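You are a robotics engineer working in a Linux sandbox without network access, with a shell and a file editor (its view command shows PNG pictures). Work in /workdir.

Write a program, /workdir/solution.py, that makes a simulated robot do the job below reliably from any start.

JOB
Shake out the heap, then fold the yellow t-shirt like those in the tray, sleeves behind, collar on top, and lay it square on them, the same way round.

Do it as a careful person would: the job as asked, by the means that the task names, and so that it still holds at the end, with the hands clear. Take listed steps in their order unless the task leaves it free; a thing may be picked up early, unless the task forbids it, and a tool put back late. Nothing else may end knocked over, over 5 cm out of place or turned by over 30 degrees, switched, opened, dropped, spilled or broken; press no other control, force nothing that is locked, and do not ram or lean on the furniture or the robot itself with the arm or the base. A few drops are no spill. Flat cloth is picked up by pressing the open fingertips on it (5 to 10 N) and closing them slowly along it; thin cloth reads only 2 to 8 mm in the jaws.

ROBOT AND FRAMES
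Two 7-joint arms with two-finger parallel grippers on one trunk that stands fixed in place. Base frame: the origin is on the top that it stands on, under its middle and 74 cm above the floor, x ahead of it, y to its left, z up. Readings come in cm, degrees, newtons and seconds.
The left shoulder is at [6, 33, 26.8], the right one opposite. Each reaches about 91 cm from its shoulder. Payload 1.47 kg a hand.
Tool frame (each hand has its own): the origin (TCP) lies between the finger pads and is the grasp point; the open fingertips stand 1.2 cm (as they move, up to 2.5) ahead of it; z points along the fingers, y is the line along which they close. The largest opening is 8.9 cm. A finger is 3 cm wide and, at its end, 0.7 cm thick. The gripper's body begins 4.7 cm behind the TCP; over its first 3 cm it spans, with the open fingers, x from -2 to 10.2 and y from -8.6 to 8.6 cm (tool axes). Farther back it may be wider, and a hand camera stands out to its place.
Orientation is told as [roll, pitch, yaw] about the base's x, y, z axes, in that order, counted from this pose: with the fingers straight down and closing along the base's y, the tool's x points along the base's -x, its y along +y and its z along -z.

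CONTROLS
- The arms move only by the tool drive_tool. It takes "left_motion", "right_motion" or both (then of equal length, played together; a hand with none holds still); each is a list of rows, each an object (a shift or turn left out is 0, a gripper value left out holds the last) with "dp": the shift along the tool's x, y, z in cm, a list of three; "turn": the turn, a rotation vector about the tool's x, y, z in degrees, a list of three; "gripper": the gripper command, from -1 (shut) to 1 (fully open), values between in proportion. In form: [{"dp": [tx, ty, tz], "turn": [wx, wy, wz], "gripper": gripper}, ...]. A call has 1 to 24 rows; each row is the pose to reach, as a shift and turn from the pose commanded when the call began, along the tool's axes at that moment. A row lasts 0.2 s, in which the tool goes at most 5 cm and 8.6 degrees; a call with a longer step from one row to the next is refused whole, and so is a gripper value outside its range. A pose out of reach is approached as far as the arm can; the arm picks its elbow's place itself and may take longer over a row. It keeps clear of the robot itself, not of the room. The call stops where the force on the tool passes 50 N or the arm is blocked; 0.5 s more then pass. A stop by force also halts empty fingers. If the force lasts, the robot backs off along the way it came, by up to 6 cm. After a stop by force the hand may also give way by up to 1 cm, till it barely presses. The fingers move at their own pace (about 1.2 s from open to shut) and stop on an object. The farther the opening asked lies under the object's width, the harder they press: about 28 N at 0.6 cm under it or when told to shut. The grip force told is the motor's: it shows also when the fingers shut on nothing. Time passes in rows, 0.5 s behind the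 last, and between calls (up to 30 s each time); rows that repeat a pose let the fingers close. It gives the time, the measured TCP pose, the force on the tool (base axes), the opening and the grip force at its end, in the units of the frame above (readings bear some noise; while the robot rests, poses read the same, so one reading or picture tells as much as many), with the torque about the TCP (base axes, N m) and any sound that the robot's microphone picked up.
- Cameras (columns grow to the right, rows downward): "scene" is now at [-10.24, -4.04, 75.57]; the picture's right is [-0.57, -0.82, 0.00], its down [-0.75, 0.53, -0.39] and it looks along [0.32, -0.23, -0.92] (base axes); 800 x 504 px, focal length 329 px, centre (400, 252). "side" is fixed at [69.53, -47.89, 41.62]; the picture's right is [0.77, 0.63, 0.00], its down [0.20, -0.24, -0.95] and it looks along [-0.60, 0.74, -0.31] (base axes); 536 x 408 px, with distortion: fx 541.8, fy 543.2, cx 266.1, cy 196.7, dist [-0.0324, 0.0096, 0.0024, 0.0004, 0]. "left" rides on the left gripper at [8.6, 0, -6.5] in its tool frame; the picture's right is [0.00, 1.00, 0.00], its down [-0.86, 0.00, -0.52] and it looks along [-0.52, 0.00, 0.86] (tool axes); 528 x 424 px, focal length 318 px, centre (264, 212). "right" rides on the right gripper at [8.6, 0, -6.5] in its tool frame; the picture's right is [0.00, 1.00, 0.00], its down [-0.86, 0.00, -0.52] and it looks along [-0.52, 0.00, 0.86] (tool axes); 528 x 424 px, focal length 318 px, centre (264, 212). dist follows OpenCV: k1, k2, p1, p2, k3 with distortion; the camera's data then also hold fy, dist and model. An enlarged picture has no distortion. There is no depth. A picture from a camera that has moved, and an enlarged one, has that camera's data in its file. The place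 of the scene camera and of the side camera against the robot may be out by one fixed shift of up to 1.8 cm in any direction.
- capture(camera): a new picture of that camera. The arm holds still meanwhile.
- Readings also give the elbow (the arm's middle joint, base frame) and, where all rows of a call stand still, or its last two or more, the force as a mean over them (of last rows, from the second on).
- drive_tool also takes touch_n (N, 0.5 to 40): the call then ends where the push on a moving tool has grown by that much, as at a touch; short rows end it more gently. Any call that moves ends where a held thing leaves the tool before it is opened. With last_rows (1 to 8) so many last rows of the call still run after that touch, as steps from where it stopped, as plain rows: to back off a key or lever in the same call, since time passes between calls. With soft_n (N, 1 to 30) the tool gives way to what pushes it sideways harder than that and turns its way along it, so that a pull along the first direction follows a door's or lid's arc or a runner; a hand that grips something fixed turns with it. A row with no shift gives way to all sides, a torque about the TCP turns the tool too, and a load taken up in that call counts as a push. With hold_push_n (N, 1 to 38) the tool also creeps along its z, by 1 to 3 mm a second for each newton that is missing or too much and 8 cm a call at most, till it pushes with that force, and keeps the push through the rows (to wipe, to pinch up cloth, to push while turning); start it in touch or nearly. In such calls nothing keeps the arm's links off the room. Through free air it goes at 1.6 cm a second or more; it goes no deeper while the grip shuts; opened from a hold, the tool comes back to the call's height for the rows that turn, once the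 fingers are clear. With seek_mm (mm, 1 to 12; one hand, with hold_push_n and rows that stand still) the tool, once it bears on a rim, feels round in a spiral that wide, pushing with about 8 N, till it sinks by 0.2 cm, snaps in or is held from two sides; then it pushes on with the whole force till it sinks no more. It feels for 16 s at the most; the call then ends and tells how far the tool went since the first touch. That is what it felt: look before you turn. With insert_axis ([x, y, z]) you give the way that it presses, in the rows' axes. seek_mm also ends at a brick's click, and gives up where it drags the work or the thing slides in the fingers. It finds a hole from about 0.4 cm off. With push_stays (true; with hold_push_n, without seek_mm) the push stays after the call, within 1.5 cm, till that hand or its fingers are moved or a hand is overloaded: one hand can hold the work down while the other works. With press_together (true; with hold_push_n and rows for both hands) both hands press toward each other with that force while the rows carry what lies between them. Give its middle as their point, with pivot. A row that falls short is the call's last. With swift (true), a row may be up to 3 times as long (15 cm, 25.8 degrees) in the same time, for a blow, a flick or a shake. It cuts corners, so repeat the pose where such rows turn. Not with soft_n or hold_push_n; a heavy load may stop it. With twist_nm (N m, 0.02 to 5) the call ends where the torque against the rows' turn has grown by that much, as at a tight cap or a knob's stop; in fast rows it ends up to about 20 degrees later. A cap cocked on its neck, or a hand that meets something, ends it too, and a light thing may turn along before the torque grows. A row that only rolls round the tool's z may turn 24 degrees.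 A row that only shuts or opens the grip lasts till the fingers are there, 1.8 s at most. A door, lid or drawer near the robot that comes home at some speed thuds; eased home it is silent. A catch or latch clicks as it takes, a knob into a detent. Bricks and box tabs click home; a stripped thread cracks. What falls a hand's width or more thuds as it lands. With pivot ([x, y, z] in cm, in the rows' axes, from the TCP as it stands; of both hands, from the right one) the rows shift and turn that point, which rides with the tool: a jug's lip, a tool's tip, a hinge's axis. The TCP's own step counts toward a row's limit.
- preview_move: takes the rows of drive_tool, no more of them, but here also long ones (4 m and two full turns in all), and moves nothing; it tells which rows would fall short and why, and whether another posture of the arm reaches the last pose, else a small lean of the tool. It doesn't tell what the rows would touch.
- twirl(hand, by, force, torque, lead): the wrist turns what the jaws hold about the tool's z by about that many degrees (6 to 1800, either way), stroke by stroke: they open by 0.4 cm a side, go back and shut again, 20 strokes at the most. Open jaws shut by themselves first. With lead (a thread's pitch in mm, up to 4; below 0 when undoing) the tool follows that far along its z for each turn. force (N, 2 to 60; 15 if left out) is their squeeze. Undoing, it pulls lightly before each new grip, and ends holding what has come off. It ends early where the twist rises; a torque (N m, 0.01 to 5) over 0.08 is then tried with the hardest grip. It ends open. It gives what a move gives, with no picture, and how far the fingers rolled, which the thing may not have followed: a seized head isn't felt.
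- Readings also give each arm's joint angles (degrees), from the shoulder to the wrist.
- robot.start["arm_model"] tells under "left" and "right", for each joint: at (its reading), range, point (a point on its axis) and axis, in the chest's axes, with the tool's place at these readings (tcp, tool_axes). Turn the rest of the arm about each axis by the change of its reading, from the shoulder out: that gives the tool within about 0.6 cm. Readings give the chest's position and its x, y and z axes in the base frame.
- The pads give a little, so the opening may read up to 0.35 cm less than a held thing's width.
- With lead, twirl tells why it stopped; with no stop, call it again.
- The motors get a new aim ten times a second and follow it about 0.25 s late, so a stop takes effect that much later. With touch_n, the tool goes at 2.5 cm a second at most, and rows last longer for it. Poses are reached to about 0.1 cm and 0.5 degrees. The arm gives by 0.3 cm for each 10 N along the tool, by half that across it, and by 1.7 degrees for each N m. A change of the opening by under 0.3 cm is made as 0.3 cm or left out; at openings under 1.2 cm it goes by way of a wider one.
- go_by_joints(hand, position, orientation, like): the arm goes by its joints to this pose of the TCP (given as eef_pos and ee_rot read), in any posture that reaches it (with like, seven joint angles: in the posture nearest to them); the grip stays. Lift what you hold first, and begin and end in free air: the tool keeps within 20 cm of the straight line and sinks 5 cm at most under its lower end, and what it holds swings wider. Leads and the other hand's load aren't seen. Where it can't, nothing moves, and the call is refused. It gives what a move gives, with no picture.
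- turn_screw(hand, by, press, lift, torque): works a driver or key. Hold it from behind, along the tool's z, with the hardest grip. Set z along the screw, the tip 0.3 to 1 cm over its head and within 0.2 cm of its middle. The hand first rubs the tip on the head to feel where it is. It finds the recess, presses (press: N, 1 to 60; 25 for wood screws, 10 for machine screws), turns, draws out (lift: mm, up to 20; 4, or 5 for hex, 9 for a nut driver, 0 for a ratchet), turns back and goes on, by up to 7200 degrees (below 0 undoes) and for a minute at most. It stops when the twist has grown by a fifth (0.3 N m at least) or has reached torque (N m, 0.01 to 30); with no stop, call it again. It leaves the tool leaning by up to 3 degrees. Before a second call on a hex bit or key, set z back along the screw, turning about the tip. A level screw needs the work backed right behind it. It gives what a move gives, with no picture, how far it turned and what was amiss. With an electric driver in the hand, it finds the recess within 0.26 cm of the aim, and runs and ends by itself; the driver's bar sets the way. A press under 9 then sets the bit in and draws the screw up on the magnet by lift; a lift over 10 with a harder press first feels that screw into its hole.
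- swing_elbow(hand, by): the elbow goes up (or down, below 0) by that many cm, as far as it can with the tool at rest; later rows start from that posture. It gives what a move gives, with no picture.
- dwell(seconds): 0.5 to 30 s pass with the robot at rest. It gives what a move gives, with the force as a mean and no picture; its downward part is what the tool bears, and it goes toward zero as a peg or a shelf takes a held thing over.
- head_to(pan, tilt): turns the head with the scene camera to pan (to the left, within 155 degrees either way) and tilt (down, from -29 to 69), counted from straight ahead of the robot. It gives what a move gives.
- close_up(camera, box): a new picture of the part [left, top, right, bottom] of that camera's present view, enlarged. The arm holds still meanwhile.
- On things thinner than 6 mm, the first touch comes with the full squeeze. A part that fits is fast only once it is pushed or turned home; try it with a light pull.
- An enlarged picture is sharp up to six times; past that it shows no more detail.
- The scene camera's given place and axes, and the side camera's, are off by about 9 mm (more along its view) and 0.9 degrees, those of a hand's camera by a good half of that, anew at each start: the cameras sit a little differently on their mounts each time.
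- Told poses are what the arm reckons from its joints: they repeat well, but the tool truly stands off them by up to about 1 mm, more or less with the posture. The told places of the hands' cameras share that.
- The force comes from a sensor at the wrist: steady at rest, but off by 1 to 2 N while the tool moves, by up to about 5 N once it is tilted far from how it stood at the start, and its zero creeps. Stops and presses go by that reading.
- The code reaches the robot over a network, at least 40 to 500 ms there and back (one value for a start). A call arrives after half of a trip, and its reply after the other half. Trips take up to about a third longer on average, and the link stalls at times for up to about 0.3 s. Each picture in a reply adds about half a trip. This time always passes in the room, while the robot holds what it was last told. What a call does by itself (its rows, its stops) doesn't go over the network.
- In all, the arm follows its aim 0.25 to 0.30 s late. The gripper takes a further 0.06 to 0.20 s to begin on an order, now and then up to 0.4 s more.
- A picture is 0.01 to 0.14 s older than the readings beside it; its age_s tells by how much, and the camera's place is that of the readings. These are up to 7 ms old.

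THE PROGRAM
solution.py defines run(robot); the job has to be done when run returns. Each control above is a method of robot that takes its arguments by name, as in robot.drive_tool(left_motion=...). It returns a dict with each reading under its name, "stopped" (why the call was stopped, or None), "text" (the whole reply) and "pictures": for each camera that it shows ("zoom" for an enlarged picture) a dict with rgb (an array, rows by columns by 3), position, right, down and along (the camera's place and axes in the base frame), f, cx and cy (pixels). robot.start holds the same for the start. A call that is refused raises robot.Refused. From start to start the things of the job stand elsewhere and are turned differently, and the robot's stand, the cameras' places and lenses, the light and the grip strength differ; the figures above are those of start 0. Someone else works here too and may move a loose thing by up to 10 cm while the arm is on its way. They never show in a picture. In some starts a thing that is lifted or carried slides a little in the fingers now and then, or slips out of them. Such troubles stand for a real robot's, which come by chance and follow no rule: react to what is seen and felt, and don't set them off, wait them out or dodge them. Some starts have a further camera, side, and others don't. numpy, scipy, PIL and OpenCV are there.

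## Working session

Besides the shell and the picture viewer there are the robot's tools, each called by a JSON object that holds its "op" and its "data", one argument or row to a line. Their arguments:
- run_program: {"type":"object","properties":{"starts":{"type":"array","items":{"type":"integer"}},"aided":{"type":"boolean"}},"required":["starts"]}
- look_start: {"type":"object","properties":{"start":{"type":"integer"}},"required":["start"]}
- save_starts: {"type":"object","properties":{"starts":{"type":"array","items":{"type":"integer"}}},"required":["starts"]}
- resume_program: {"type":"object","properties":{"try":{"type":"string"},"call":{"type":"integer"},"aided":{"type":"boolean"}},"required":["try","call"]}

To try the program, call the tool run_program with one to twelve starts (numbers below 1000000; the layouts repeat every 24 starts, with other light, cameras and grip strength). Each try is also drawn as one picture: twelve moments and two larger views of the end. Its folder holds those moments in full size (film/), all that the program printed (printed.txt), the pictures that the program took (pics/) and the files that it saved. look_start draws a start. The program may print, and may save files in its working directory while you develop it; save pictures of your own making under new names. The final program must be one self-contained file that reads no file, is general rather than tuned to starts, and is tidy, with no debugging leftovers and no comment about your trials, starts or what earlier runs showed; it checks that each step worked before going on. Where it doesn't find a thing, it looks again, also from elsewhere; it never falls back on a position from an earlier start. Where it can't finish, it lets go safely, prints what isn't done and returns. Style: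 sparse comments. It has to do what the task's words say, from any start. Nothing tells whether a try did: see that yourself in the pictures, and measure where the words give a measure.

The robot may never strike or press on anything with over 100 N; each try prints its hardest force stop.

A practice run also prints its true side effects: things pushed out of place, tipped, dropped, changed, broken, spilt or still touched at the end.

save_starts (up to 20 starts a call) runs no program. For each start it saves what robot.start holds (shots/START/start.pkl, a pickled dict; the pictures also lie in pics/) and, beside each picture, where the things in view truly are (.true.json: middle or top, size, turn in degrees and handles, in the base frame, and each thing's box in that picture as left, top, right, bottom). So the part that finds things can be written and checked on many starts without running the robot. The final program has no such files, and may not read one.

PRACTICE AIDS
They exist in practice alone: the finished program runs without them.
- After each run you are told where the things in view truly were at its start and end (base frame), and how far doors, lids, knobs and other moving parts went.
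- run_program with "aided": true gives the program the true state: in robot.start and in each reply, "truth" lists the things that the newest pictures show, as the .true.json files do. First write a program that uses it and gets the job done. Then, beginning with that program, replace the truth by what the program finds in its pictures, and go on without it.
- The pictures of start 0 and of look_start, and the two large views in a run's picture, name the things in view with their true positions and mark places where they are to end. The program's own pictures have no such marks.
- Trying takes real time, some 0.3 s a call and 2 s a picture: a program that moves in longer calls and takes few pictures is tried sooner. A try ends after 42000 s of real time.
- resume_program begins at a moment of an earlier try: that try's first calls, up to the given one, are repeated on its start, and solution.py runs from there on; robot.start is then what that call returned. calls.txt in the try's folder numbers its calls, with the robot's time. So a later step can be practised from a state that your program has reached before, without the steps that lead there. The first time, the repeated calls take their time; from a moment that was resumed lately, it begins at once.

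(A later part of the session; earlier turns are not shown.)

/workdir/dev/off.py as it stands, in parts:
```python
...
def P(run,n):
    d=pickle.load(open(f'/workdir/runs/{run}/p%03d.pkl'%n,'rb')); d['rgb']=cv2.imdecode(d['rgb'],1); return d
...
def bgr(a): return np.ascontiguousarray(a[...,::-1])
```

```bash
cd /workdir; cat src/a_motion.py
```

```text
"""Shake out a heaped t-shirt, fold it and stack it on the pile in the tray.

Units are cm, degrees and newtons, in the robot's base frame.
"""
import itertools

import cv2
import numpy as np
from scipy import ndimage
from scipy.optimize import least_squares, minimize
from scipy.spatial import cKDTree
from scipy.spatial.transform import Rotation

HANDS = ("left", "right")
OTHER = {"left": "right", "right": "left"}
SIDE = {"left": 1, "right": -1}
SHOULDER = {hand: np.array([6.0, 33.0 * SIDE[hand], 26.8]) for hand in HANDS}
UPPER_ARM, FOREARM, WRIST_OFFSET, HAND_LENGTH = 29.8, 35.1, 7.6, 24.7
FULL_OPENING = 8.9
TOOL_DOWN = np.diag([-1.0, 1.0, -1.0])

# A pose is [x, y, z, heading of the tool's x, lean of the wrist to x and to y, opening].
XY, Z, HEADING, LEAN, OPENING = slice(0, 2), 2, 3, slice(4, 6), 6


class Setback(Exception):
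    """A step did not work; the job can go on from a fresh look."""


class GiveUp(Exception):
    """The job cannot be finished."""


def unit(vector):
    vector = np.asarray(vector, float)
    return vector / np.maximum(np.linalg.norm(vector, axis=-1, keepdims=True), 1e-9)


def length(vector):
    return np.linalg.norm(vector, axis=-1)


def direction(angle):
    return np.stack([np.cos(np.radians(angle)), np.sin(np.radians(angle))], -1)


def bearing(vector):
    vector = np.asarray(vector, float)
    return np.degrees(np.arctan2(vector[..., 1], vector[..., 0]))


def wrap(angle):
    return (angle + 180) % 360 - 180


def pose(xy, z, heading, lean=(0, 0), opening=0.0):
    return np.array([xy[0], xy[1], z, heading, lean[0], lean[1], opening], float)


def altered(base, xy=None, z=None, heading=None, lean=None, opening=None):
    result = base.copy()
    for index, value in ((XY, xy), (Z, z), (HEADING, heading), (LEAN, lean), (OPENING, opening)):
        if value is not None:
            result[index] = value
    return result


def tool_axes(poses):
    zero = np.zeros_like(poses[..., 0])
    tilt = Rotation.from_rotvec(np.stack([-poses[..., 5], poses[..., 4], zero], -1), degrees=True)
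    spin = Rotation.from_rotvec(np.stack([zero, zero, poses[..., HEADING] + 180], -1), degrees=True)
    return (tilt * spin).as_matrix() @ TOOL_DOWN


def tip_reach(opening):
    """How far the fingertips stand ahead of the TCP."""
    return 5.5 * np.sqrt(1 - (opening / 11 - 0.164) ** 2) - 3.0


def tip_pose(xy, z, heading, lean=(0, 0), opening=0.0):
    """The pose that has the point between the fingertips at the given place."""
    result = pose(xy, z, heading, lean, opening)
    result[:3] -= tip_reach(opening) * tool_axes(result)[:, 2]
    return result


def tip_of(at):
    return at[:3] + tip_reach(at[OPENING]) * tool_axes(at)[:, 2]


def azimuth(hand, xy):
    """Bearing from the shoulder, continuous on the way through the robot's middle."""
    inward = -70 * SIDE[hand]
    return wrap(bearing(np.asarray(xy)[..., :2] - SHOULDER[hand][:2]) - inward) + inward


def rest_pose(hand):
    xy = (30, 50 * SIDE[hand])
    return pose(xy, 24, azimuth(hand, xy), opening=4.0)


def swing(hand, start, goal, count=4):
    """Way points from start to goal that go round the arm's own column."""
    shares = np.linspace(0, 1, count + 1)[1:]
    way = start + np.outer(shares, goal - start)
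    ends = np.array([start[XY], goal[XY]])
    radius = np.interp(shares, (0, 1), length(ends - SHOULDER[hand][:2]))
    angle = np.interp(shares, (0, 1), azimuth(hand, ends))
    way[:, XY] = SHOULDER[hand][:2] + radius[:, None] * direction(angle)
    return list(way)


def subdivide(ways, step, turn):
    """Cuts the hands' ways (start included) into common rows."""
    ways = {hand: np.array(way) for hand, way in ways.items()}
    need = 1e-3
    for way in ways.values():
        change = np.diff(way, axis=0)
        spin, tilt = np.abs(change[:, HEADING]), length(change[:, LEAN])
        angle = np.hypot(spin + 0.4 * np.minimum(spin, tilt), tilt)
        need = np.maximum(need, np.maximum(length(change[:, :3]) / step, angle / turn))
    marks = np.concatenate([i + np.arange(1, n + 1) / n for i, n in enumerate(np.ceil(need))])
    return {hand: np.stack([np.interp(marks, np.arange(len(way)), column) for column in way.T], -1)
            for hand, way in ways.items()}


def arm_spheres(hand, poses):
    """A rough sphere model of the arm with its elbow up, and its margin to the joint limits."""
    axes = tool_axes(poses)
    tool_x, tool_y, tool_z = axes[..., 0], axes[..., 1], axes[..., 2]
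    tcp, shoulder = poses[:, :3], SHOULDER[hand]
    top = tcp - HAND_LENGTH * tool_z
    outward = unit((top - shoulder) * (1, 1, 0))
    offset = unit(np.cross(np.cross((0, 0, 1), outward), tool_z))
    for _ in range(2):
        wrist = top + WRIST_OFFSET * offset
        span = length(wrist - shoulder)[:, None]
        line = unit(wrist - shoulder)
        foot = np.clip((span ** 2 + UPPER_ARM ** 2 - FOREARM ** 2) / (2 * span), -29, 29)
        up = unit(np.cross(line, np.cross((0, 0, 1), outward)))
        elbow = shoulder + foot * line + np.sqrt(UPPER_ARM ** 2 - foot ** 2) * up
        forearm = unit(elbow - wrist)
        forearm += 0.23 * np.cross(np.cross((0, 0, 1), outward), forearm)
        offset = unit(forearm - tool_z * np.sum(forearm * tool_z, -1, keepdims=True) + 0.1 * offset)
    roll = np.degrees(np.arccos(np.clip(-np.sum(offset * tool_x, -1), -1, 1)))
    roll = np.maximum(roll, np.abs(poses[:, HEADING] - azimuth(hand, top)) - 30)
    limits = np.min([span[:, 0] - 12.5, 64.5 - span[:, 0], (172 - roll) / 6], axis=0)
    body = tcp - 8 * tool_z
    spheres = [(tcp, 2.5), (body + 4 * tool_y, 3.5), (body - 4 * tool_y, 3.5),
               (body + 8.5 * tool_x, 2.5), (tcp - 16 * tool_z, 4.5), (top, 5), (wrist, 5.5)]
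    spheres += [(wrist + share * (elbow - wrist), 5.5) for share in (0.25, 0.5, 0.75, 1)]
    spheres += [((elbow + shoulder) / 2, 7)]
    return np.stack([s[0] for s in spheres], 1), np.array([s[1] for s in spheres]), limits


MAST = np.array([(0, 0, 2, 4.8), (3, 0, 8, 3), (-7, 0, 6, 4), (-13, 0, 76, 8)]
                + [(-0.18 * z + 1.5, 0, z, 2) for z in range(12, 70, 5)])
COLUMNS = {hand: np.array([(*SHOULDER[hand][:2], z, r) for z, r in ((2, 6.5), (10, 6), (18, 6), (27, 9))])
           for hand in HANDS}


def margins(rows):
    """For each row, the least room in cm between the arms, the trunk and the joint limits."""
    def gap(centres, radii, others, other_radii):
        apart = length(centres[:, :, None] - others[..., None, :, :])
        return (apart - radii[:, None] - other_radii).min(axis=(1, 2))

    arms = {hand: arm_spheres(hand, np.atleast_2d(poses)) for hand, poses in rows.items()}
    room = []
    for hand, (centres, radii, limits) in arms.items():
        fixed, own = np.vstack([MAST, COLUMNS[OTHER[hand]]]), COLUMNS[hand]
        room += [limits, gap(centres, radii, fixed[:, :3], fixed[:, 3]),
                 gap(centres[:, :6], radii[:6], own[:, :3], own[:, 3])]
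    if len(arms) == 2:
        room.append(gap(*arms["left"][:2], *arms["right"][:2]))
    return np.min(room, axis=0)


class Arms:
    """Moves the hands along ways, which are lists of poses, one list a hand."""

    def __init__(self, robot):
        self.robot = robot
        self.state = robot.start
        self.opening = {hand: self.width(hand) for hand in HANDS}

    def call(self, name, **arguments):
        reply = getattr(self.robot, name)(**arguments)
        if "left_eef_pos" in reply:
            self.state = reply
        return reply

    def width(self, hand):
        return self.state[hand + "_width"]

    def force(self, hand):
        return np.array(self.state[hand + "_ft_force"], float)

    def at(self, hand):
        """The commanded pose: the measured one less what the arm gives under its load."""
        turn = Rotation.from_euler("xyz", self.state[hand + "_ee_rot"], degrees=True)
        axes = turn.as_matrix() @ TOOL_DOWN
        position = np.array(self.state[hand + "_eef_pos"]) - 0.025 * self.force(hand)
        lean = unit(-axes[:2, 2]) * np.degrees(np.arccos(np.clip(-axes[2, 2], -1, 1)))
        heading = bearing(Rotation.from_rotvec([lean[1], -lean[0], 0], degrees=True).apply(axes[:, 0]))
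        near = azimuth(hand, position) + SIDE[hand] * self.state[hand + "_joint angles"][6]
        return pose(position, position[2], near + wrap(heading - near), lean, self.opening[hand])

    def motions(self, rows):
        result = {}
        for hand, poses in rows.items():
            start = self.at(hand)
            frame = tool_axes(start)
            shifts = (poses[:, :3] - start[:3]) @ frame
            turns = Rotation.from_matrix(frame.T @ tool_axes(poses)).as_rotvec(degrees=True)
            grips = np.clip(2 * poses[:, OPENING] / FULL_OPENING - 1, -1, 1)
            result[hand + "_motion"] = [{"dp": dp.tolist(), "turn": turn.tolist(), "gripper": float(grip)}
                                        for dp, turn, grip in zip(shifts, turns, grips)]
        return result

    def rows(self, ways, step, turn):
        return subdivide({hand: [self.at(hand), *way] for hand, way in ways.items()}, step, turn)

    def follow(self, ways, step=4.0, **options):
        """Step is the travel a row; longer ones are run swiftly."""
        if step > 4.2:
            options["swift"] = True
        rows = self.rows(ways, step, min(2.2 * step, 22) if step > 4.2 else 7.0)
        count = len(next(iter(rows.values())))
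        for part in np.array_split(np.arange(count), -(-count // 24)):
            chunk = {hand: poses[part] for hand, poses in rows.items()}
            try:
                reply = self.call("drive_tool", **self.motions(chunk), **options)
            except self.robot.Refused as refusal:
                raise Setback(f"a move was refused: {refusal}")
            for hand, poses in chunk.items():
                self.opening[hand] = poses[-1, OPENING]
            if reply["stopped"]:
                if "touch_n" in options:
                    return reply
                raise Setback(reply["stopped"])
        return reply

    def room(self, ways):
        ways = {hand: ways.get(hand, [self.at(hand)] * len(next(iter(ways.values())))) for hand in HANDS}
        return margins(self.rows(ways, 7.0, 25.0)).min()

    def reachable(self, ways):
        rows = self.rows(ways, 100.0, 120.0)
        try:
            reply = self.robot.preview_move(**self.motions({hand: r[:24] for hand, r in rows.items()}))
        except self.robot.Refused:
            return False
        return "fall short" not in reply["text"]

    def park(self, hands=HANDS):
        """Takes the hands out of the camera's way, elbows up and wrists unwound."""
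        far = [hand for hand in hands if length(self.at(hand)[:4] - rest_pose(hand)[:4]) > 3]
        ways = {hand: swing(hand, self.at(hand), rest_pose(hand)) for hand in far}
        try:
            if ways and self.room(ways) > 0:
                self.follow(ways, 9.0)
        except Setback:
            pass
        for hand in hands:
            goal = rest_pose(hand)
            like = [-SIDE[hand] * goal[HEADING], -35.0, 0.0, 146.0, 0.0, 69.0, 0.0]
            if np.abs(np.array(self.state[hand + "_joint angles"]) - like).max() > 20:
                try:
                    self.call("go_by_joints", hand=hand, position=goal[:3].tolist(),
                              orientation=[0.0, 0.0, float(wrap(goal[HEADING] + 180))], like=like)
                except self.robot.Refused:
                    self.follow({hand: swing(hand, self.at(hand), goal)})
```

```bash
cd /workdir; cat src/b_vision.py
```

```text
def disc(radius):
    return cv2.getStructuringElement(cv2.MORPH_ELLIPSE, (2 * max(int(radius), 1) + 1,) * 2)


def grid(x_range, y_range, step):
    return np.stack(np.meshgrid(np.arange(*x_range, step), np.arange(*y_range, step), indexing="ij"), -1)


def lifted(xy, z):
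    xy = np.asarray(xy, float)
    return np.concatenate([xy, np.full(xy.shape[:-1] + (1,), float(z))], -1)


class Frame:
    """A frame on the table: v runs along the given bearing, u to the right of it."""

    def __init__(self, origin, angle):
        self.origin, self.angle = np.array(origin, float), float(angle)
        self.u, self.v = direction(angle - 90), direction(angle)

    def place(self, uv):
        return self.origin + np.asarray(uv, float) @ np.array([self.u, self.v])

    def local(self, xy):
        return (np.asarray(xy) - self.origin) @ np.array([self.u, self.v]).T


class View:
    """A head camera picture; the correction is a turn and shift on the mount and a fixed shift."""

    def __init__(self, picture, correction, gains=1.0):
        self.picture, self.gains = picture, gains
        axes = np.array([picture[key] for key in ("right", "down", "along")]).T
        self.axes = axes @ Rotation.from_rotvec(correction[:3], degrees=True).as_matrix()
        self.position = picture["position"] + axes @ correction[3:6] + correction[6:]
        self.focal, self.centre = picture["f"], np.array([picture["cx"], picture["cy"]])

    @property
    def rgb(self):
        return (self.picture["rgb"] * self.gains / 255).astype(np.float32)

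    def project(self, points):
        local = (np.asarray(points, float) - self.position) @ self.axes
        return self.centre + self.focal * local[..., :2] / np.maximum(local[..., 2:], 1.0)

    def unproject(self, pixels, z):
        rays = lifted((np.asarray(pixels) - self.centre) / self.focal, 1) @ self.axes.T
        return (self.position + rays * (z - self.position[2]) / np.minimum(rays[..., 2:], -0.01))[..., :2]

    def scale(self, point):
        return self.focal / ((np.asarray(point) - self.position) @ self.axes[:, 2])

    def sample(self, image, points, outside=0.0):
        pixels = self.project(points)
        return ndimage.map_coordinates(image.astype(np.float32), [pixels[..., 1], pixels[..., 0]],
                                       order=1, cval=outside)

    def colours(self):
        hue, saturation, value = cv2.split(cv2.cvtColor(cv2.GaussianBlur(self.rgb, (0, 0), 1), cv2.COLOR_RGB2HSV))
        lit = value > 0.12
        return {"yellow": lit & (hue > 37) & (hue < 68) & (saturation > 0.35) & (hue + 30 * saturation > 60),
                "shaded": lit & (hue > 31) & (hue < 68) & (hue + 30 * saturation > 56) & (saturation > 0.35),
                "green": lit & (hue > 85) & (hue < 175) & (saturation > 0.12),
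                "blue": lit & (hue > 190) & (hue < 250) & (saturation > 0.25),
                "red": lit & ((hue < 14) | (hue > 345)) & (saturation > 0.65)}

    def blobs(self, mask, z):
        """The outlines on the plane z of the mask's patches."""
        contours, _ = cv2.findContours(mask.astype(np.uint8), cv2.RETR_EXTERNAL, cv2.CHAIN_APPROX_NONE)
        shapes = [self.unproject(contour[:, 0], z) for contour in contours if len(contour) > 40]
        return [Outline(shape) for shape in shapes if length(shape).max() < 130]


class Outline:
    """A closed anticlockwise curve on the table, evenly sampled."""
    STEP = 0.25

    def __init__(self, points, smooth=1.0):
        points = np.asarray(points, float)
        area = cv2.contourArea(points.astype(np.float32), oriented=True)
        closed = np.vstack([points, points[:1]])[::1 if area > 0 else -1]
        run = np.r_[0, np.cumsum(length(np.diff(closed, axis=0)))]
        marks = np.linspace(0, run[-1], max(int(run[-1] / self.STEP), 8), endpoint=False)
        even = np.stack([np.interp(marks, run, column) for column in closed.T], -1)
        self.points = ndimage.gaussian_filter1d(even, smooth, axis=0, mode="wrap")
        self.area = abs(area)
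        moments = cv2.moments(self.points.astype(np.float32))
        self.centre = np.array([moments["m10"], moments["m01"]]) / max(moments["m00"], 1e-6)
        self.normals = self.outward(0.75)
        self.tree = cKDTree(self.points)

    def ahead(self, distance):
        return np.roll(self.points, -int(round(distance / self.STEP)), axis=0)

    def outward(self, span):
        return unit(self.ahead(span) - self.ahead(-span))[:, ::-1] * (1, -1)

    def bends(self, span):
        """The turn at each point, positive at outer corners."""
        return wrap(bearing(self.ahead(span) - self.points) - bearing(self.points - self.ahead(-span)))

    def outside(self, points):
        """Signed distance, positive outside."""
        distance, index = self.tree.query(points)
        return distance * np.sign(np.sum((points - self.points[index]) * self.normals[index], -1) + 1e-9)


class Head:
    def __init__(self, arms):
        self.arms = arms
        self.correction, self.gains = np.zeros(9), np.ones(3)
        self.sightings = []
        self.aim = self.wide = None

    def view(self, picture):
        return View(picture, self.correction, self.gains)

    def look(self, pan=0.0, tilt=62.0):
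        if self.aim != (pan, tilt):
            self.arms.call("head_to", pan=float(pan), tilt=float(tilt))
            self.aim = (pan, tilt)
        self.wide = self.arms.call("capture", camera="scene")["pictures"]["scene"]
        return self.view(self.wide)

    def zoom(self, points, border):
        """An enlarged view of the points with a border in cm."""
        view, points = self.view(self.wide), np.atleast_2d(points)
        size = np.array(self.wide["rgb"].shape[1::-1])
        pixels = view.project(points)
        extent = np.ptp(pixels, axis=0) + 2 * border * view.scale(points.mean(0))
        half = size * np.clip((extent / size).max(), 1 / 5.5, 0.98) / 2
        middle = np.clip((pixels.min(0) + pixels.max(0)) / 2, half, size - half)
        box = [int(edge) for edge in (*(middle - half), *(middle + half))]
        return self.view(self.arms.call("close_up", camera="scene", box=box)["pictures"]["zoom"])

    def balance_white(self):
        """Takes the white of the robot's own shoulders as neutral."""
        view = View(self.wide, self.correction)
        spots = np.vstack([lifted(grid((-2, 2), (-2, 2), 0.25).reshape(-1, 2) + SHOULDER[hand][:2], 30)
                           for hand in HANDS])
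        white = np.array([np.median(view.sample(channel, spots)) for channel in cv2.split(view.rgb)])
        self.gains = np.clip(white.mean() / np.maximum(white, 0.01), 0.8, 1.25)

    def sight_fingertips(self, hand):
        """Finds the shut black fingertips and refits the camera's correction to all sightings."""
        at = self.arms.at(hand)
        view = self.zoom(tip_of(at), 7)
        pixel = find_fingertips(view, at)
        if pixel is not None:
            self.sightings.append((view.picture, tip_of(at), pixel))
            self.correction = least_squares(lambda guess: np.r_[self.misses(guess).ravel() / 0.1, guess / 1.5],
                                            self.correction, loss="soft_l1").x

    def misses(self, correction):
        views = [(View(picture, correction), tip, pixel) for picture, tip, pixel in self.sightings]
        return np.array([(view.project(tip) - pixel) / view.scale(tip) for view, tip, pixel in views])


def find_fingertips(view, at):
    tip = tip_of(at)
    scale, expected = view.scale(tip), view.project(tip)
    reach = int(4 * scale)

    def silhouette(back):
        corners = [(x * wide, y * thick, z) for x in (-1, 1) for y in (-1, 1)
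                   for wide, thick, z in ((1.3, 0.6, 0), (1.55, 0.7, -0.3), (1.55, 0.7, -back))]
        pixels = view.project(tip + np.array(corners) @ tool_axes(at).T) - expected + reach
        hull = cv2.convexHull(np.round(16 * pixels).astype(np.int32))
        return cv2.fillConvexPoly(np.zeros((2 * reach + 1,) * 2, np.uint8), hull, 1, shift=4)

    inner = silhouette(1.5)
    rim = cv2.dilate(inner, disc(0.5 * scale)) & ~silhouette(5.0)
    brightness = np.log(np.maximum(view.rgb.max(-1), 0.12))
    contrast = cv2.filter2D(np.minimum(brightness, np.log(0.3)), -1, rim / rim.sum() - inner / inner.sum())
    rows, columns = np.indices(contrast.shape)
    contrast[np.hypot(columns - expected[0], rows - expected[1]) > 4.5 * scale] = 0
    _, best, _, pixel = cv2.minMaxLoc(contrast)
    return np.array(pixel, float) if best > 0.4 else None


class Table:
    """The top's front and side edges, and the tray as an obstacle."""

    def __init__(self, view):
        rgb = cv2.GaussianBlur(view.rgb, (0, 0), 1)
        warmth = np.log(np.maximum(rgb[..., 0] - rgb[..., 2], 0.04))

        def edge(angle, span):
            distances = np.arange(25, 110, 0.5)
            lines = Frame((0, 0), angle).place(grid(span, (25, 110), 0.5))
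            values = view.sample(warmth, lifted(lines, 0), np.nan)
            drops = ndimage.correlate1d(values, np.array([1, 2, 3, 4, 0, -4, -3, -2, -1]) / 10, axis=1)
            drop = np.percentile(np.nan_to_num(drops), 35, axis=0)
            found = np.flatnonzero((drop > 0.17) & (drop == ndimage.maximum_filter1d(drop, 21)))
            return (distances[found[0]], drop[found[0]]) if len(found) else (110.0, 0.0)

        angle = max(np.arange(-30, 31, 1.0), key=lambda a: edge(a, (-28, 28))[1] - edge(a, (-28, 28))[0] / 50)
        self.frame = Frame((0, 0), angle)
        self.front = edge(angle, (-28, 28))[0]
        self.left = edge(angle + 90, (24, self.front - 1))[0]
        self.right = edge(angle - 90, (1 - self.front, -24))[0]
        self.pile = None

    def inside(self, xy):
        u, v = np.moveaxis(self.frame.local(xy), -1, 0)
        return np.min([self.front - v, self.right - u, self.left + u], axis=0)

    def clear(self, xy):
        """Distance from the tray, the arms' feet and the mast's foot."""
        xy = np.asarray(xy, float)
        beyond = np.abs(self.pile.frame.local(xy)) - self.pile.size / 2 - 3.8
        tray = length(np.maximum(beyond, 0)) + np.minimum(beyond.max(-1), 0)
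        return np.min([tray, length(xy) - 5] + [length(xy - SHOULDER[hand][:2]) - 6.5 for hand in HANDS], axis=0)


class Packet:
    """The rectangle round a folded shirt; v points to the end nearest the given bearing."""

    def __init__(self, outline, near):
        def bulk(angle):
            sides = np.abs(outline.normals @ direction(angle)) < 0.3
            base = outline.normals @ direction(angle) < -0.95
            return wrap(4 * (bearing(outline.outward(2.5)[sides | base]) - angle)) / 4

        angle = cv2.minAreaRect(outline.points.astype(np.float32))[2]
        angle += 90 * round(wrap(near - angle) / 90)
        for _ in range(2):
            off = np.sort(bulk(angle))
            angle += off[len(off) // 5:len(off) - len(off) // 5].mean() if len(off) else 0
        local = Frame((0, 0), angle).local(outline.points)
        self.frame = Frame(Frame((0, 0), angle).place((local.min(0) + local.max(0)) / 2), angle)
        self.size = np.ptp(local, axis=0)
        self.outline = outline
        self.fill = outline.area / self.size.prod()


def find_pile(view, z):
    """The top shirt of the pile, with v toward its collar: the end with the neck's hollow."""
    mask = cv2.morphologyEx(view.colours()["green"].astype(np.uint8), cv2.MORPH_OPEN, disc(1))
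    for outline in view.blobs(cv2.morphologyEx(mask, cv2.MORPH_CLOSE, disc(2)), z):
        _, size, angle = cv2.minAreaRect(outline.points.astype(np.float32))
        if min(size) > 14 and max(size) < 32 and outline.area > 0.75 * np.prod(size) and length(outline.centre) < 80:
            def hollow(packet):
                end = np.stack([np.linspace(-0.45, 0.45, 19), np.full(19, 0.5)], -1) * packet.size
                return outline.outside(packet.frame.place(end)).mean()
            lengthwise = angle + (90 if size[1] > size[0] else 0)
            return max((Packet(outline, lengthwise + turn) for turn in (0, 180)), key=hollow)
    return None


def find_shirt(view, table, z=0.6):
    colours = view.colours()
    scale = view.scale((30, 0, 0))
    sure = cv2.morphologyEx(colours["yellow"].astype(np.uint8), cv2.MORPH_OPEN, disc(0.4 * scale))
    near = cv2.distanceTransform(1 - sure, cv2.DIST_L2, 3) < 2.5 * scale
    yellow = near & (colours["shaded"] | colours["blue"] | colours["red"])
    yellow = cv2.morphologyEx(yellow.astype(np.uint8), cv2.MORPH_CLOSE, disc(0.25 * scale))
    yellow = cv2.morphologyEx(yellow, cv2.MORPH_OPEN, disc(0.25 * scale))
    found = [outline for outline in view.blobs(yellow, z) if outline.area > 80 and table.inside(outline.centre) > -8]

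    def solid(outline):
        inner = outline.centre + np.multiply.outer((0.2, 0.4, 0.6), outline.points - outline.centre)
        return view.sample(sure, lifted(inner, z)).mean()

    return max((outline for outline in found if solid(outline) > 0.4), key=lambda o: o.area, default=None)


def hemmed(view, outline, z=0.6):
    """For each outline point, how clearly a stitch line runs along the edge a hem's width inside."""
    depths = np.arange(0.3, 2.8, 0.05)
    points = outline.points[:, None] - outline.outward(1.0)[:, None] * depths[:, None]
    profile = view.sample(np.log(view.rgb[..., :2].mean(-1) + 0.02), lifted(points, z))
    profile = ndimage.gaussian_filter(profile, (1.2, 1.0), mode=("wrap", "nearest"))
    groove = np.minimum(profile[:, :-12], profile[:, 12:]) - profile[:, 6:-6]
    depth = groove[:, 6:32].max(1)
    stitched = (depth > 0.07) & (depth < 0.45) & (np.abs(outline.bends(1.0)) < 35)
    return ndimage.uniform_filter1d(stitched.astype(float), 21, mode="wrap")


HALF_SHIRT = np.array([(0, 0), (15.9, 0), (15.9, 27.5), (18.9, 26), (24.5, 35.2), (13.4, 40.6),
                       (6.2, 43), (4.8, 44), (0, 42)])
SHIRT = Outline(np.vstack([HALF_SHIRT, HALF_SHIRT[-2:0:-1] * (-1, 1)])).points[::4]


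def fit_shirt(outline, table, frame, model=SHIRT):
    """Slides the model onto the outline; gives its frame and each model point's distance."""
    for limit in np.geomspace(8, 0.7, 30):
        points = frame.place(model)
        distance, index = outline.tree.query(points)
        weight = (table.inside(points) > 0) / (1 + (distance / limit) ** 2) + 1e-6
        normals, arms = outline.normals[index], points - frame.origin
        slopes = np.c_[normals, np.radians(arms[:, 0] * normals[:, 1] - arms[:, 1] * normals[:, 0])]
        gaps = np.sum((outline.points[index] - points) * normals, -1)
        step = np.linalg.lstsq(slopes * weight[:, None], gaps * weight, rcond=1e-3)[0]
        frame = Frame(frame.origin + step[:2], frame.angle + step[2])
    points = frame.place(model)
    return frame, np.abs(outline.outside(points)) * (table.inside(points) > 0)
```

```bash
cd /workdir; cat dev/prim.py; echo ------; cat dev/e1.py; echo ------; cat dev/e2.py; echo -----; cat dev/hook.py; cat dev/build.sh; cat dev/off.py; ls runs/009_start9; cat runs/009_start9/log.txt | tail -60
```

```text
def edge_pose(point, normal, heading, depth=2.5, w=4.5, lean=0, z=0.7):
    return tip_pose(np.array(point)+np.array(normal)*(w/2-depth), z, heading, lean*np.array(normal), w)
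def pinch(a, G, anchor=1.0, force=6, n=6):
    # G: hand -> (pose, normal)
    ways={}
    for h,(g,nrm) in G.items():
        at=a.at(h); w=g[OPENING]
        ways[h]=[at,at]+[altered(at,xy=at[XY]-np.array(nrm)*(anchor*w/2+.1)*s,opening=w*(1-s)) for s in np.linspace(0,1,n+1)[1:]]
    a.follow(ways,hold_push_n=force)
def approach(a,G,up=6):
    ways={h:swing(h,a.at(h),altered(g,z=g[Z]+up),3)+[altered(g,z=g[Z]+2),altered(g,z=g[Z]+.7),g] for h,(g,_) in G.items()}
    go(a,ways,8)
def go(a,ways,step=4,**k):
    print('room',a.room(ways).round(1)); a.follow(ways,step,**k)
def release(a,hs,back=2.5):
    ways={}
    for h in hs:
        at=a.at(h); o=altered(at,opening=2.5); d=unit(at[LEAN])
        o[:3]+=np.r_[-d*np.cos(np.radians(length(at[LEAN]))),np.sin(np.radians(length(at[LEAN])))]*.6
        ways[h]=[o,o,altered(o,xy=o[XY]+d*back,z=o[Z]+.7),altered(o,xy=o[XY]+d*(back+1.5),z=o[Z]+3),altered(o,xy=o[XY]+d*(back+1.5),z=o[Z]+10)]
    a.follow(ways)
def setup(robot,cal=True):
    a=Arms(robot); H=Head(a); globals()['FIX']=lambda:(H.correction,H.gains)
    a.park(); H.look(); H.balance_white()
    if cal is True:
        for (x,y,z) in ((32,28,12),(55,10,12)):
            g={h:tip_pose((x,y*SIDE[h]),z,0,(0,35*SIDE[h])) for h in HANDS}
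            a.follow({h:swing(h,a.at(h),g[h]) for h in HANDS},9)
            for h in HANDS: H.sight_fingertips(h)
        a.park(); print('corr',H.correction.round(3).tolist())
    else: H.correction=np.array(cal)
    T=Table(H.view(H.wide)); return a,H,T
def see(a,H,T,park=HANDS):
    a.park(park); o=find_shirt(H.look(),T); v=H.zoom(lifted(o.points,0),4); return find_shirt(v,T)
def side_fold(a,F,s,hem_hand,e=(8.8,9.3),dep=2.5,ln=45):
    n=F.u*s; cuff=np.array([22.3,31.6]); G={}; ways={}
    for h,uv in((hem_hand,np.array([15.9,2.5])),(OTHER[hem_hand],cuff)):
        hd=bearing(n)+90; want=60*SIDE[h]; hd=want+wrap(2*(hd-want))/2
        G[h]=(edge_pose(F.place(uv*(s,1)),n,hd,dep),n,uv)
    approach(a,{h:g[:2] for h,g in G.items()}); pinch(a,{h:g[:2] for h,g in G.items()})
    for (h,(g,_,uv)),ee in zip(G.items(),e):
        u0=uv[0]-dep; u1=2*ee-u0+.9
        ways[h]=[tip_pose(F.place((s*(u0+(u1-u0)*t),uv[1])),.7+1.2*t+.72*(u0-ee)*np.sin(np.pi*t)**.9*(1-.3*t),g[HEADING],-n*ln*t) for t in np.linspace(0,.999,11)[1:]]
    go(a,ways); release(a,HANDS)
------
def experiment(robot):
    a=Arms(robot); a.park()
    a.call('head_to',pan=0,tilt=62); c=a.call('capture',camera='scene')['pictures']['scene']
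    rec=[]
    def shot(h):
        P=tip_of(a.at(h)); d=P-c['position']; z=d@c['along']; u=np.array([c['cx']+c['f']*(d@c['right'])/z,c['cy']+c['f']*(d@c['down'])/z])
        a.call('close_up',camera='scene',box=[int(u[0]-67),int(u[1]-42),int(u[0]+67),int(u[1]+42)]); rec.append((robot.n,a.at(h)))
    for (x,y,z) in ((32,30,3),(32,12,16)):
        g={h:tip_pose((x,y*SIDE[h]),z if h=='left' else max(z,9),0,(0,35*SIDE[h])) for h in HANDS}
        w={h:swing(h,a.at(h),g[h]) for h in HANDS}; print(a.room(w),a.reachable(w))
        a.follow(w,9)
        for h in HANDS: print(a.at(h),g[h]); shot(h)
    a.park()
    a.call('head_to',pan=-110,tilt=69); c=a.call('capture',camera='scene')['pictures']['scene']
    pickle.dump(rec,open('rec.pkl','wb'))
    if start_id(robot) in (0,1,2,7):
        g=tip_pose((-20,-22),14,160)
        w={'right':swing('right',a.at('right'),pose((6,-13),32,40),3)+swing('right',pose((6,-13),32,40),g,3)}
        print(margins(a.rows(w,7,25)),a.reachable(w)); a.follow(w,8); print(a.at('right')); shot('right')
        pickle.dump(rec,open('rec.pkl','wb'))
        a.call('capture',camera='scene')
------
def experiment(robot):
    a,H,T=setup(robot); o=see(a,H,T)
    hem=o.points[np.argmin(o.points@(1,1))]; cuff=o.points[np.argmin(o.points@(0,1))]; print(hem,cuff)
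    n=np.array([0,-1.])
    G={'left':(edge_pose(hem+(2.3,0),n,0),n),'right':(edge_pose(cuff+(-.7,0),n,0,3,4.5),n)}
    G['right'][0][LEAN]=(-12,0)
    approach(a,G); pinch(a,G)
    L,R=a.at('left'),a.at('right')
    go(a,{'left':[altered(L,xy=(42,14),z=18),tip_pose((50,35),35,-90,(-25,0))],'right':[altered(R,xy=(62,0),z=20,lean=(-25,0)),tip_pose((50,4),42,-90,(-35,-15))]},6)
    H.look()
    go(a,{'left':[tip_pose((58,36),27,-90,(-30,0)),tip_pose((48,36),12,-90,(-30,0)),tip_pose((29,36),1.5,-90,(0,0))],'right':[tip_pose((58,3),34,-90,(-40,-15)),tip_pose((45,3),17,-90,(-35,0)),tip_pose((22,3),1.5,-90,(-15,0))]})
    release(a,HANDS); o=see(a,H,T)
    F,d=fit_shirt(o,T,Frame((42,38),-90)); print('fit',F.origin,F.angle,d.mean(),d.max())
    a.call('dwell',seconds=.5)
-----

import time, pickle, sys
np.set_printoptions(suppress=True, precision=1, linewidth=200)
class Logged:
    def __init__(s, robot):
        s.r=robot; s.start=robot.start; s.Refused=robot.Refused; s.n=0; s.t0=time.time(); s.tr=None
    def __getattr__(s, name):
        def f(**k):
            s.n+=1
            try: o=getattr(s.r,name)(**k)
            except s.Refused as e:
                print(s.n,name,'REFUSED',e); raise
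            ex={a:b for a,b in k.items() if not a.endswith('_motion') and a not in('like','position','orientation')}
            nr=[len(b) for a,b in k.items() if a.endswith('_motion')]
            print('#%d'%s.n,name,nr[:1],ex,'T%.0f'%(time.time()-s.t0),'t',o.get('t'),o.get('stopped') or '',o['text'][:260] if name=='preview_move' else '',flush=True)
            if 'left_eef_pos' in o:
                for h in HANDS:
                    if h+'_motion' in k or k.get('hand')==h:
                        print('    ',h[0],*[o[h+q] for q in('_eef_pos','_ee_rot','_ft_force','_width','_finger_force')],np.round(o[h+'_joint angles']).astype(int))
                for l in o['text'].split('\n'):
                    if not l.startswith(('t:','left_','right_','chest','head','left joints','right joints')): print('     !',l[:300])
            for t in o.get('truth',[]):
                if 'yellow' in t['name'] and name=='drive_tool':
                    q=str([t.get(a) for a in('own_corners','neck','lies_open','top_z')])
                    if q!=s.tr: print('     T',q)
                    s.tr=q
            for c,p in o.get('pictures',{}).items():
                d=dict(p); d['rgb']=cv2.imencode('.png',p['rgb'])[1]; d['truth']=o.get('truth'); d['fix']=globals().get('FIX',lambda:None)()
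                pickle.dump(d,open('p%03d.pkl'%s.n,'wb'))
            return o
        return f
#!/bin/bash
# build.sh [experiment file]; without one, builds the clean program
cd /workdir
if [ -z "$1" ]; then cat src/*.py > solution.py; else
(cat src/*.py dev/hook.py; python3 dev/ids.py; cat "$@"; cat <<'X'

def run(robot):
    out=sys.stdout; sys.stdout=open('log.txt','w',buffering=1)
    try: experiment(Logged(robot))
    except Exception:
        import traceback; traceback.print_exc(file=sys.stdout)
    sys.stdout.close(); sys.stdout=out
X
) > solution.py; fi
python3 -c "import ast;ast.parse(open('solution.py').read())"
import glob, pickle, sys, os
sys.path.insert(0,'/workdir/dev')
for _f in sorted(glob.glob('/workdir/src/*.py')): exec(compile(open(_f).read(),_f,'exec'))
from mont import mont
np.set_printoptions(suppress=True, precision=2, linewidth=200)
def P(run,n):
    d=pickle.load(open(f'/workdir/runs/{run}/p%03d.pkl'%n,'rb')); d['rgb']=cv2.imdecode(d['rgb'],1); return d
def pics(run): return sorted(int(os.path.basename(f)[1:4]) for f in glob.glob(f'/workdir/runs/{run}/p[0-9]*.pkl'))
def bgr(a): return np.ascontiguousarray(a[...,::-1])
calls.txt
film
film.png
log.txt
p005.pkl
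p007.pkl
p008.pkl
p010.pkl
p011.pkl
p013.pkl
p014.pkl
p018.pkl
p022.pkl
p023.pkl
pics
printed.txt
solution.py
#1 drive_tool [4] {'swift': True} T2 t 45.9  
     l [29.99, 50.02, 24.03] [0.0, 0.1, -144.7] [0.5, 0.0, 0.0] 4.16 0.0 [ -6 -40 -24 146 -16  72  15]
     r [30.01, -50.04, 23.96] [-0.1, -0.1, 144.9] [0.1, -0.1, -0.1] 4.12 0.1 [-13 -38 -19 146 -12  71  11]
     T [[[41.5, 2.6, 0.2], [41.4, 34.2, 0.2], [69.0, 37.4, 0.7], [69.6, -3.7, 0.1]], [58.3, 17.3, 0.7], 0.64, 3.6]
#2 go_by_joints [] {'hand': 'left'} T5 t 47.6  
     l [30.03, 49.96, 23.98] [0.0, -0.2, -144.9] [0.2, 0.1, -0.4] 4.16 0.1 [-36 -36   0 147   0  69   0]
#3 go_by_joints [] {'hand': 'right'} T8 t 49.8  
     r [30.02, -50.05, 23.98] [0.0, 0.0, 144.7] [0.0, -0.1, 0.0] 4.12 0.0 [-35 -36   0 147   0  69   0]
#4 head_to [] {'pan': 0.0, 'tilt': 62.0} T10 t 51.3  
#5 capture [] {'camera': 'scene'} T12 t None  
#6 drive_tool [4] {'swift': True} T14 t 53.3  
     l [32.05, 29.37, 13.94] [34.6, 0.1, -179.9] [0.5, -0.3, 0.0] 0.0 22.5 [-10 -28  -8 162  34  61 -37]
     r [31.96, -29.39, 14.06] [-34.8, 0.1, 179.9] [0.2, 0.0, 0.2] 0.0 22.5 [-10 -28  -8 162  34  62 -37]
#7 close_up [] {'camera': 'scene', 'box': [207, 182, 352, 274]} T16 t None  
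#8 close_up [] {'camera': 'scene', 'box': [444, 182, 589, 274]} T17 t None  
#9 drive_tool [4] {'swift': True} T21 t 56.8  
     l [55.07, 11.62, 14.19] [35.2, 0.1, -179.9] [0.4, -0.2, 0.2] 0.0 22.2 [  8  15   6 118  46  48 -20]
     r [54.97, -11.29, 13.95] [-35.3, -0.1, 179.9] [0.1, 0.4, -0.2] 0.0 22.8 [  8  15   5 118  47  48 -20]
#10 close_up [] {'camera': 'scene', 'box': [285, 107, 430, 199]} T23 t None  
#11 close_up [] {'camera': 'scene', 'box': [361, 107, 506, 199]} T24 t None  
#12 drive_tool [8] {'swift': True} T28 t 60.1  
     l [30.01, 50.01, 23.88] [0.3, 0.2, -144.6] [0.2, -0.1, -0.2] 3.99 0.1 [-22 -37 -11 147  -7  69   6]
     r [30.14, -50.1, 24.05] [-0.1, 0.0, 144.9] [-0.3, 0.1, -0.2] 3.99 0.1 [-22 -36 -11 146  -7  70   7]
corr [-0.291, 0.653, 0.377, -0.071, -0.108, 0.199, 0.189, 0.071, -0.124]
#13 capture [] {'camera': 'scene'} T30 t None  
#14 close_up [] {'camera': 'scene', 'box': [255, 129, 429, 238]} T32 t None  
[41.4  2.7] [70.7 -5.1]
room 5.8
#15 drive_tool [13] {'swift': True} T49 t 65.7  
     l [43.53, 2.75, 2.96] [0.0, -0.5, 179.8] [0.5, 0.1, -0.2] 4.59 0.1 [ 18  23  21 125 -14  34  48]
     r [70.08, -4.32, 3.13] [-0.2, 12.0, 179.9] [-0.4, 0.3, 4.1] 4.59 1.2 [ 22  52   5  76 -14  42  34]
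     T [[[41.6, 2.6, 0.2], [41.4, 34.2, 0.2], [69.0, 37.4, 0.7], [69.5, -4.1, 0.1]], [58.3, 17.3, 0.7], 0.64, 3.6]
#16 drive_tool [8] {'hold_push_n': 6} T78 t 68.2  
     l [43.68, 4.92, 2.73] [0.1, -0.2, 179.8] [0.0, -1.5, 4.6] 0.36 19.9 [ 16  21  20 128 -13  32  46]
     r [70.22, -2.11, 3.24] [0.2, 12.2, -180.0] [-0.2, -1.6, 6.8] 0.33 13.7 [ 24  54   5  71 -14  44  35]
     T [[[41.8, 4.9, 0.6], [41.4, 34.1, 0.2], [69.0, 37.4, 0.7], [70.6, -2.6, 0.1]], [58.4, 17.2, 0.7], 0.63, 3.6]
room 4.7
#17 drive_tool [12] {'swift': True} T121 t 71.5  
     l [48.92, 35.13, 36.97] [-24.8, -0.1, 90.2] [-0.4, -0.6, -0.4] 0.33 28.2 [ 12 -29 -12 129  -7  55 -87]
     r [48.62, 3.37, 43.79] [-35.5, -14.3, 94.5] [-0.1, 0.6, -0.2] 0.26 12.7 [ 41  -9   3 108 -17  47 142]
     T [[[49.7, 37.2, 35.0], [49.5, 36.2, 5.5], [58.1, 14.1, 0.1], [50.3, 5.0, 41.0]], [51.8, 18.0, 22.0], 0.13, 43.0]
#18 capture [] {'camera': 'scene'} T125 t None  
room -1.2
#19 drive_tool [16] {} T195 t 77.5  
     l [28.93, 36.03, 3.92] [-0.1, 0.0, 89.8] [-0.2, -1.3, -0.2] 0.33 27.8 [  4 -24 -16 176 -14  27 -89]
     r [21.33, 2.93, 3.77] [-15.1, 0.1, 89.9] [0.6, 2.0, 0.3] 0.23 11.8 [-26 -31 106 148  35  25 140]
     T [[[28.8, 38.1, 1.8], [52.7, 36.7, 0.2], [57.3, 13.2, 0.9], [22.4, 4.2, 0.5]], [42.5, 13.9, 0.6], 0.62, 5.3]
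#20 drive_tool [6] {} T214 t 79.6  
     l [25.58, 36.04, 13.97] [0.1, 0.0, 89.9] [0.0, 0.1, -0.2] 2.51 0.0 [  4 -59 -14 174 -14  65 -88]
     r [17.99, 2.9, 13.93] [-15.0, 0.0, 90.0] [0.4, -0.4, -0.2] 2.44 0.1 [  6 -37  72 146  30  47 145]
     T [[[25.3, 37.2, 0.2], [52.7, 36.7, 0.2], [57.3, 13.2, 0.9], [21.5, 5.2, 0.5]], [42.6, 13.9, 0.6], 0.65, 5.3]
#21 drive_tool [8] {'swift': True} T219 t 82.9  
     l [29.94, 50.01, 23.9] [0.0, -0.1, -144.8] [0.1, 0.2, -0.3] 3.83 0.0 [-32 -36  -3 147  -2  69   2]
     r [30.16, -49.84, 24.21] [0.0, 0.1, 144.7] [-0.4, -0.2, -0.1] 3.99 0.0 [-16 -38 -16 146 -10  70  10]
#22 capture [] {'camera': 'scene'} T221 t None  
#23 close_up [] {'camera': 'scene', 'box': [201, 158, 434, 305]} T222 t None  
fit [36.  47.9] -79.41983564203642 1.6236093632326665 9.66884090800137
#24 dwell [] {'seconds': 0.5} T225 t 85.0  
```

```bash
cd /workdir; cat > /tmp/v.py <<'E'
exec(open('/workdir/dev/off.py').read())
ims=[bgr(P('009_start9',n)['rgb']) for n in (14,18,22,23)]
cv2.imwrite('/workdir/view/a.jpg',np.vstack([np.hstack(ims[:2]),np.hstack(ims[2:])]))
E
python3 /tmp/v.py; cat dev/mont.py
```

```text
import sys, cv2, numpy as np
def mont(files, out, cols=3, w=640, labels=None):
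    ims=[]
    for i,f in enumerate(files):
        im=cv2.imread(f) if isinstance(f,str) else f
        h=int(im.shape[0]*w/im.shape[1])
        im=cv2.resize(im,(w,h),interpolation=cv2.INTER_AREA)
        t=labels[i] if labels else (f[-30:] if isinstance(f,str) else str(i))
        cv2.putText(im,t,(4,16),0,0.5,(0,0,0),3); cv2.putText(im,t,(4,16),0,0.5,(255,255,255),1)
        ims.append(im)
    H=max(i.shape[0] for i in ims)
    ims=[np.pad(i,((0,H-i.shape[0]),(0,0),(0,0))) for i in ims]
    while len(ims)%cols: ims.append(np.zeros_like(ims[0]))
    cv2.imwrite(out,np.vstack([np.hstack(ims[i:i+cols]) for i in range(0,len(ims),cols)]))
if __name__=='__main__':
    mont(sys.argv[4:],sys.argv[1],int(sys.argv[2]),int(sys.argv[3]))
```

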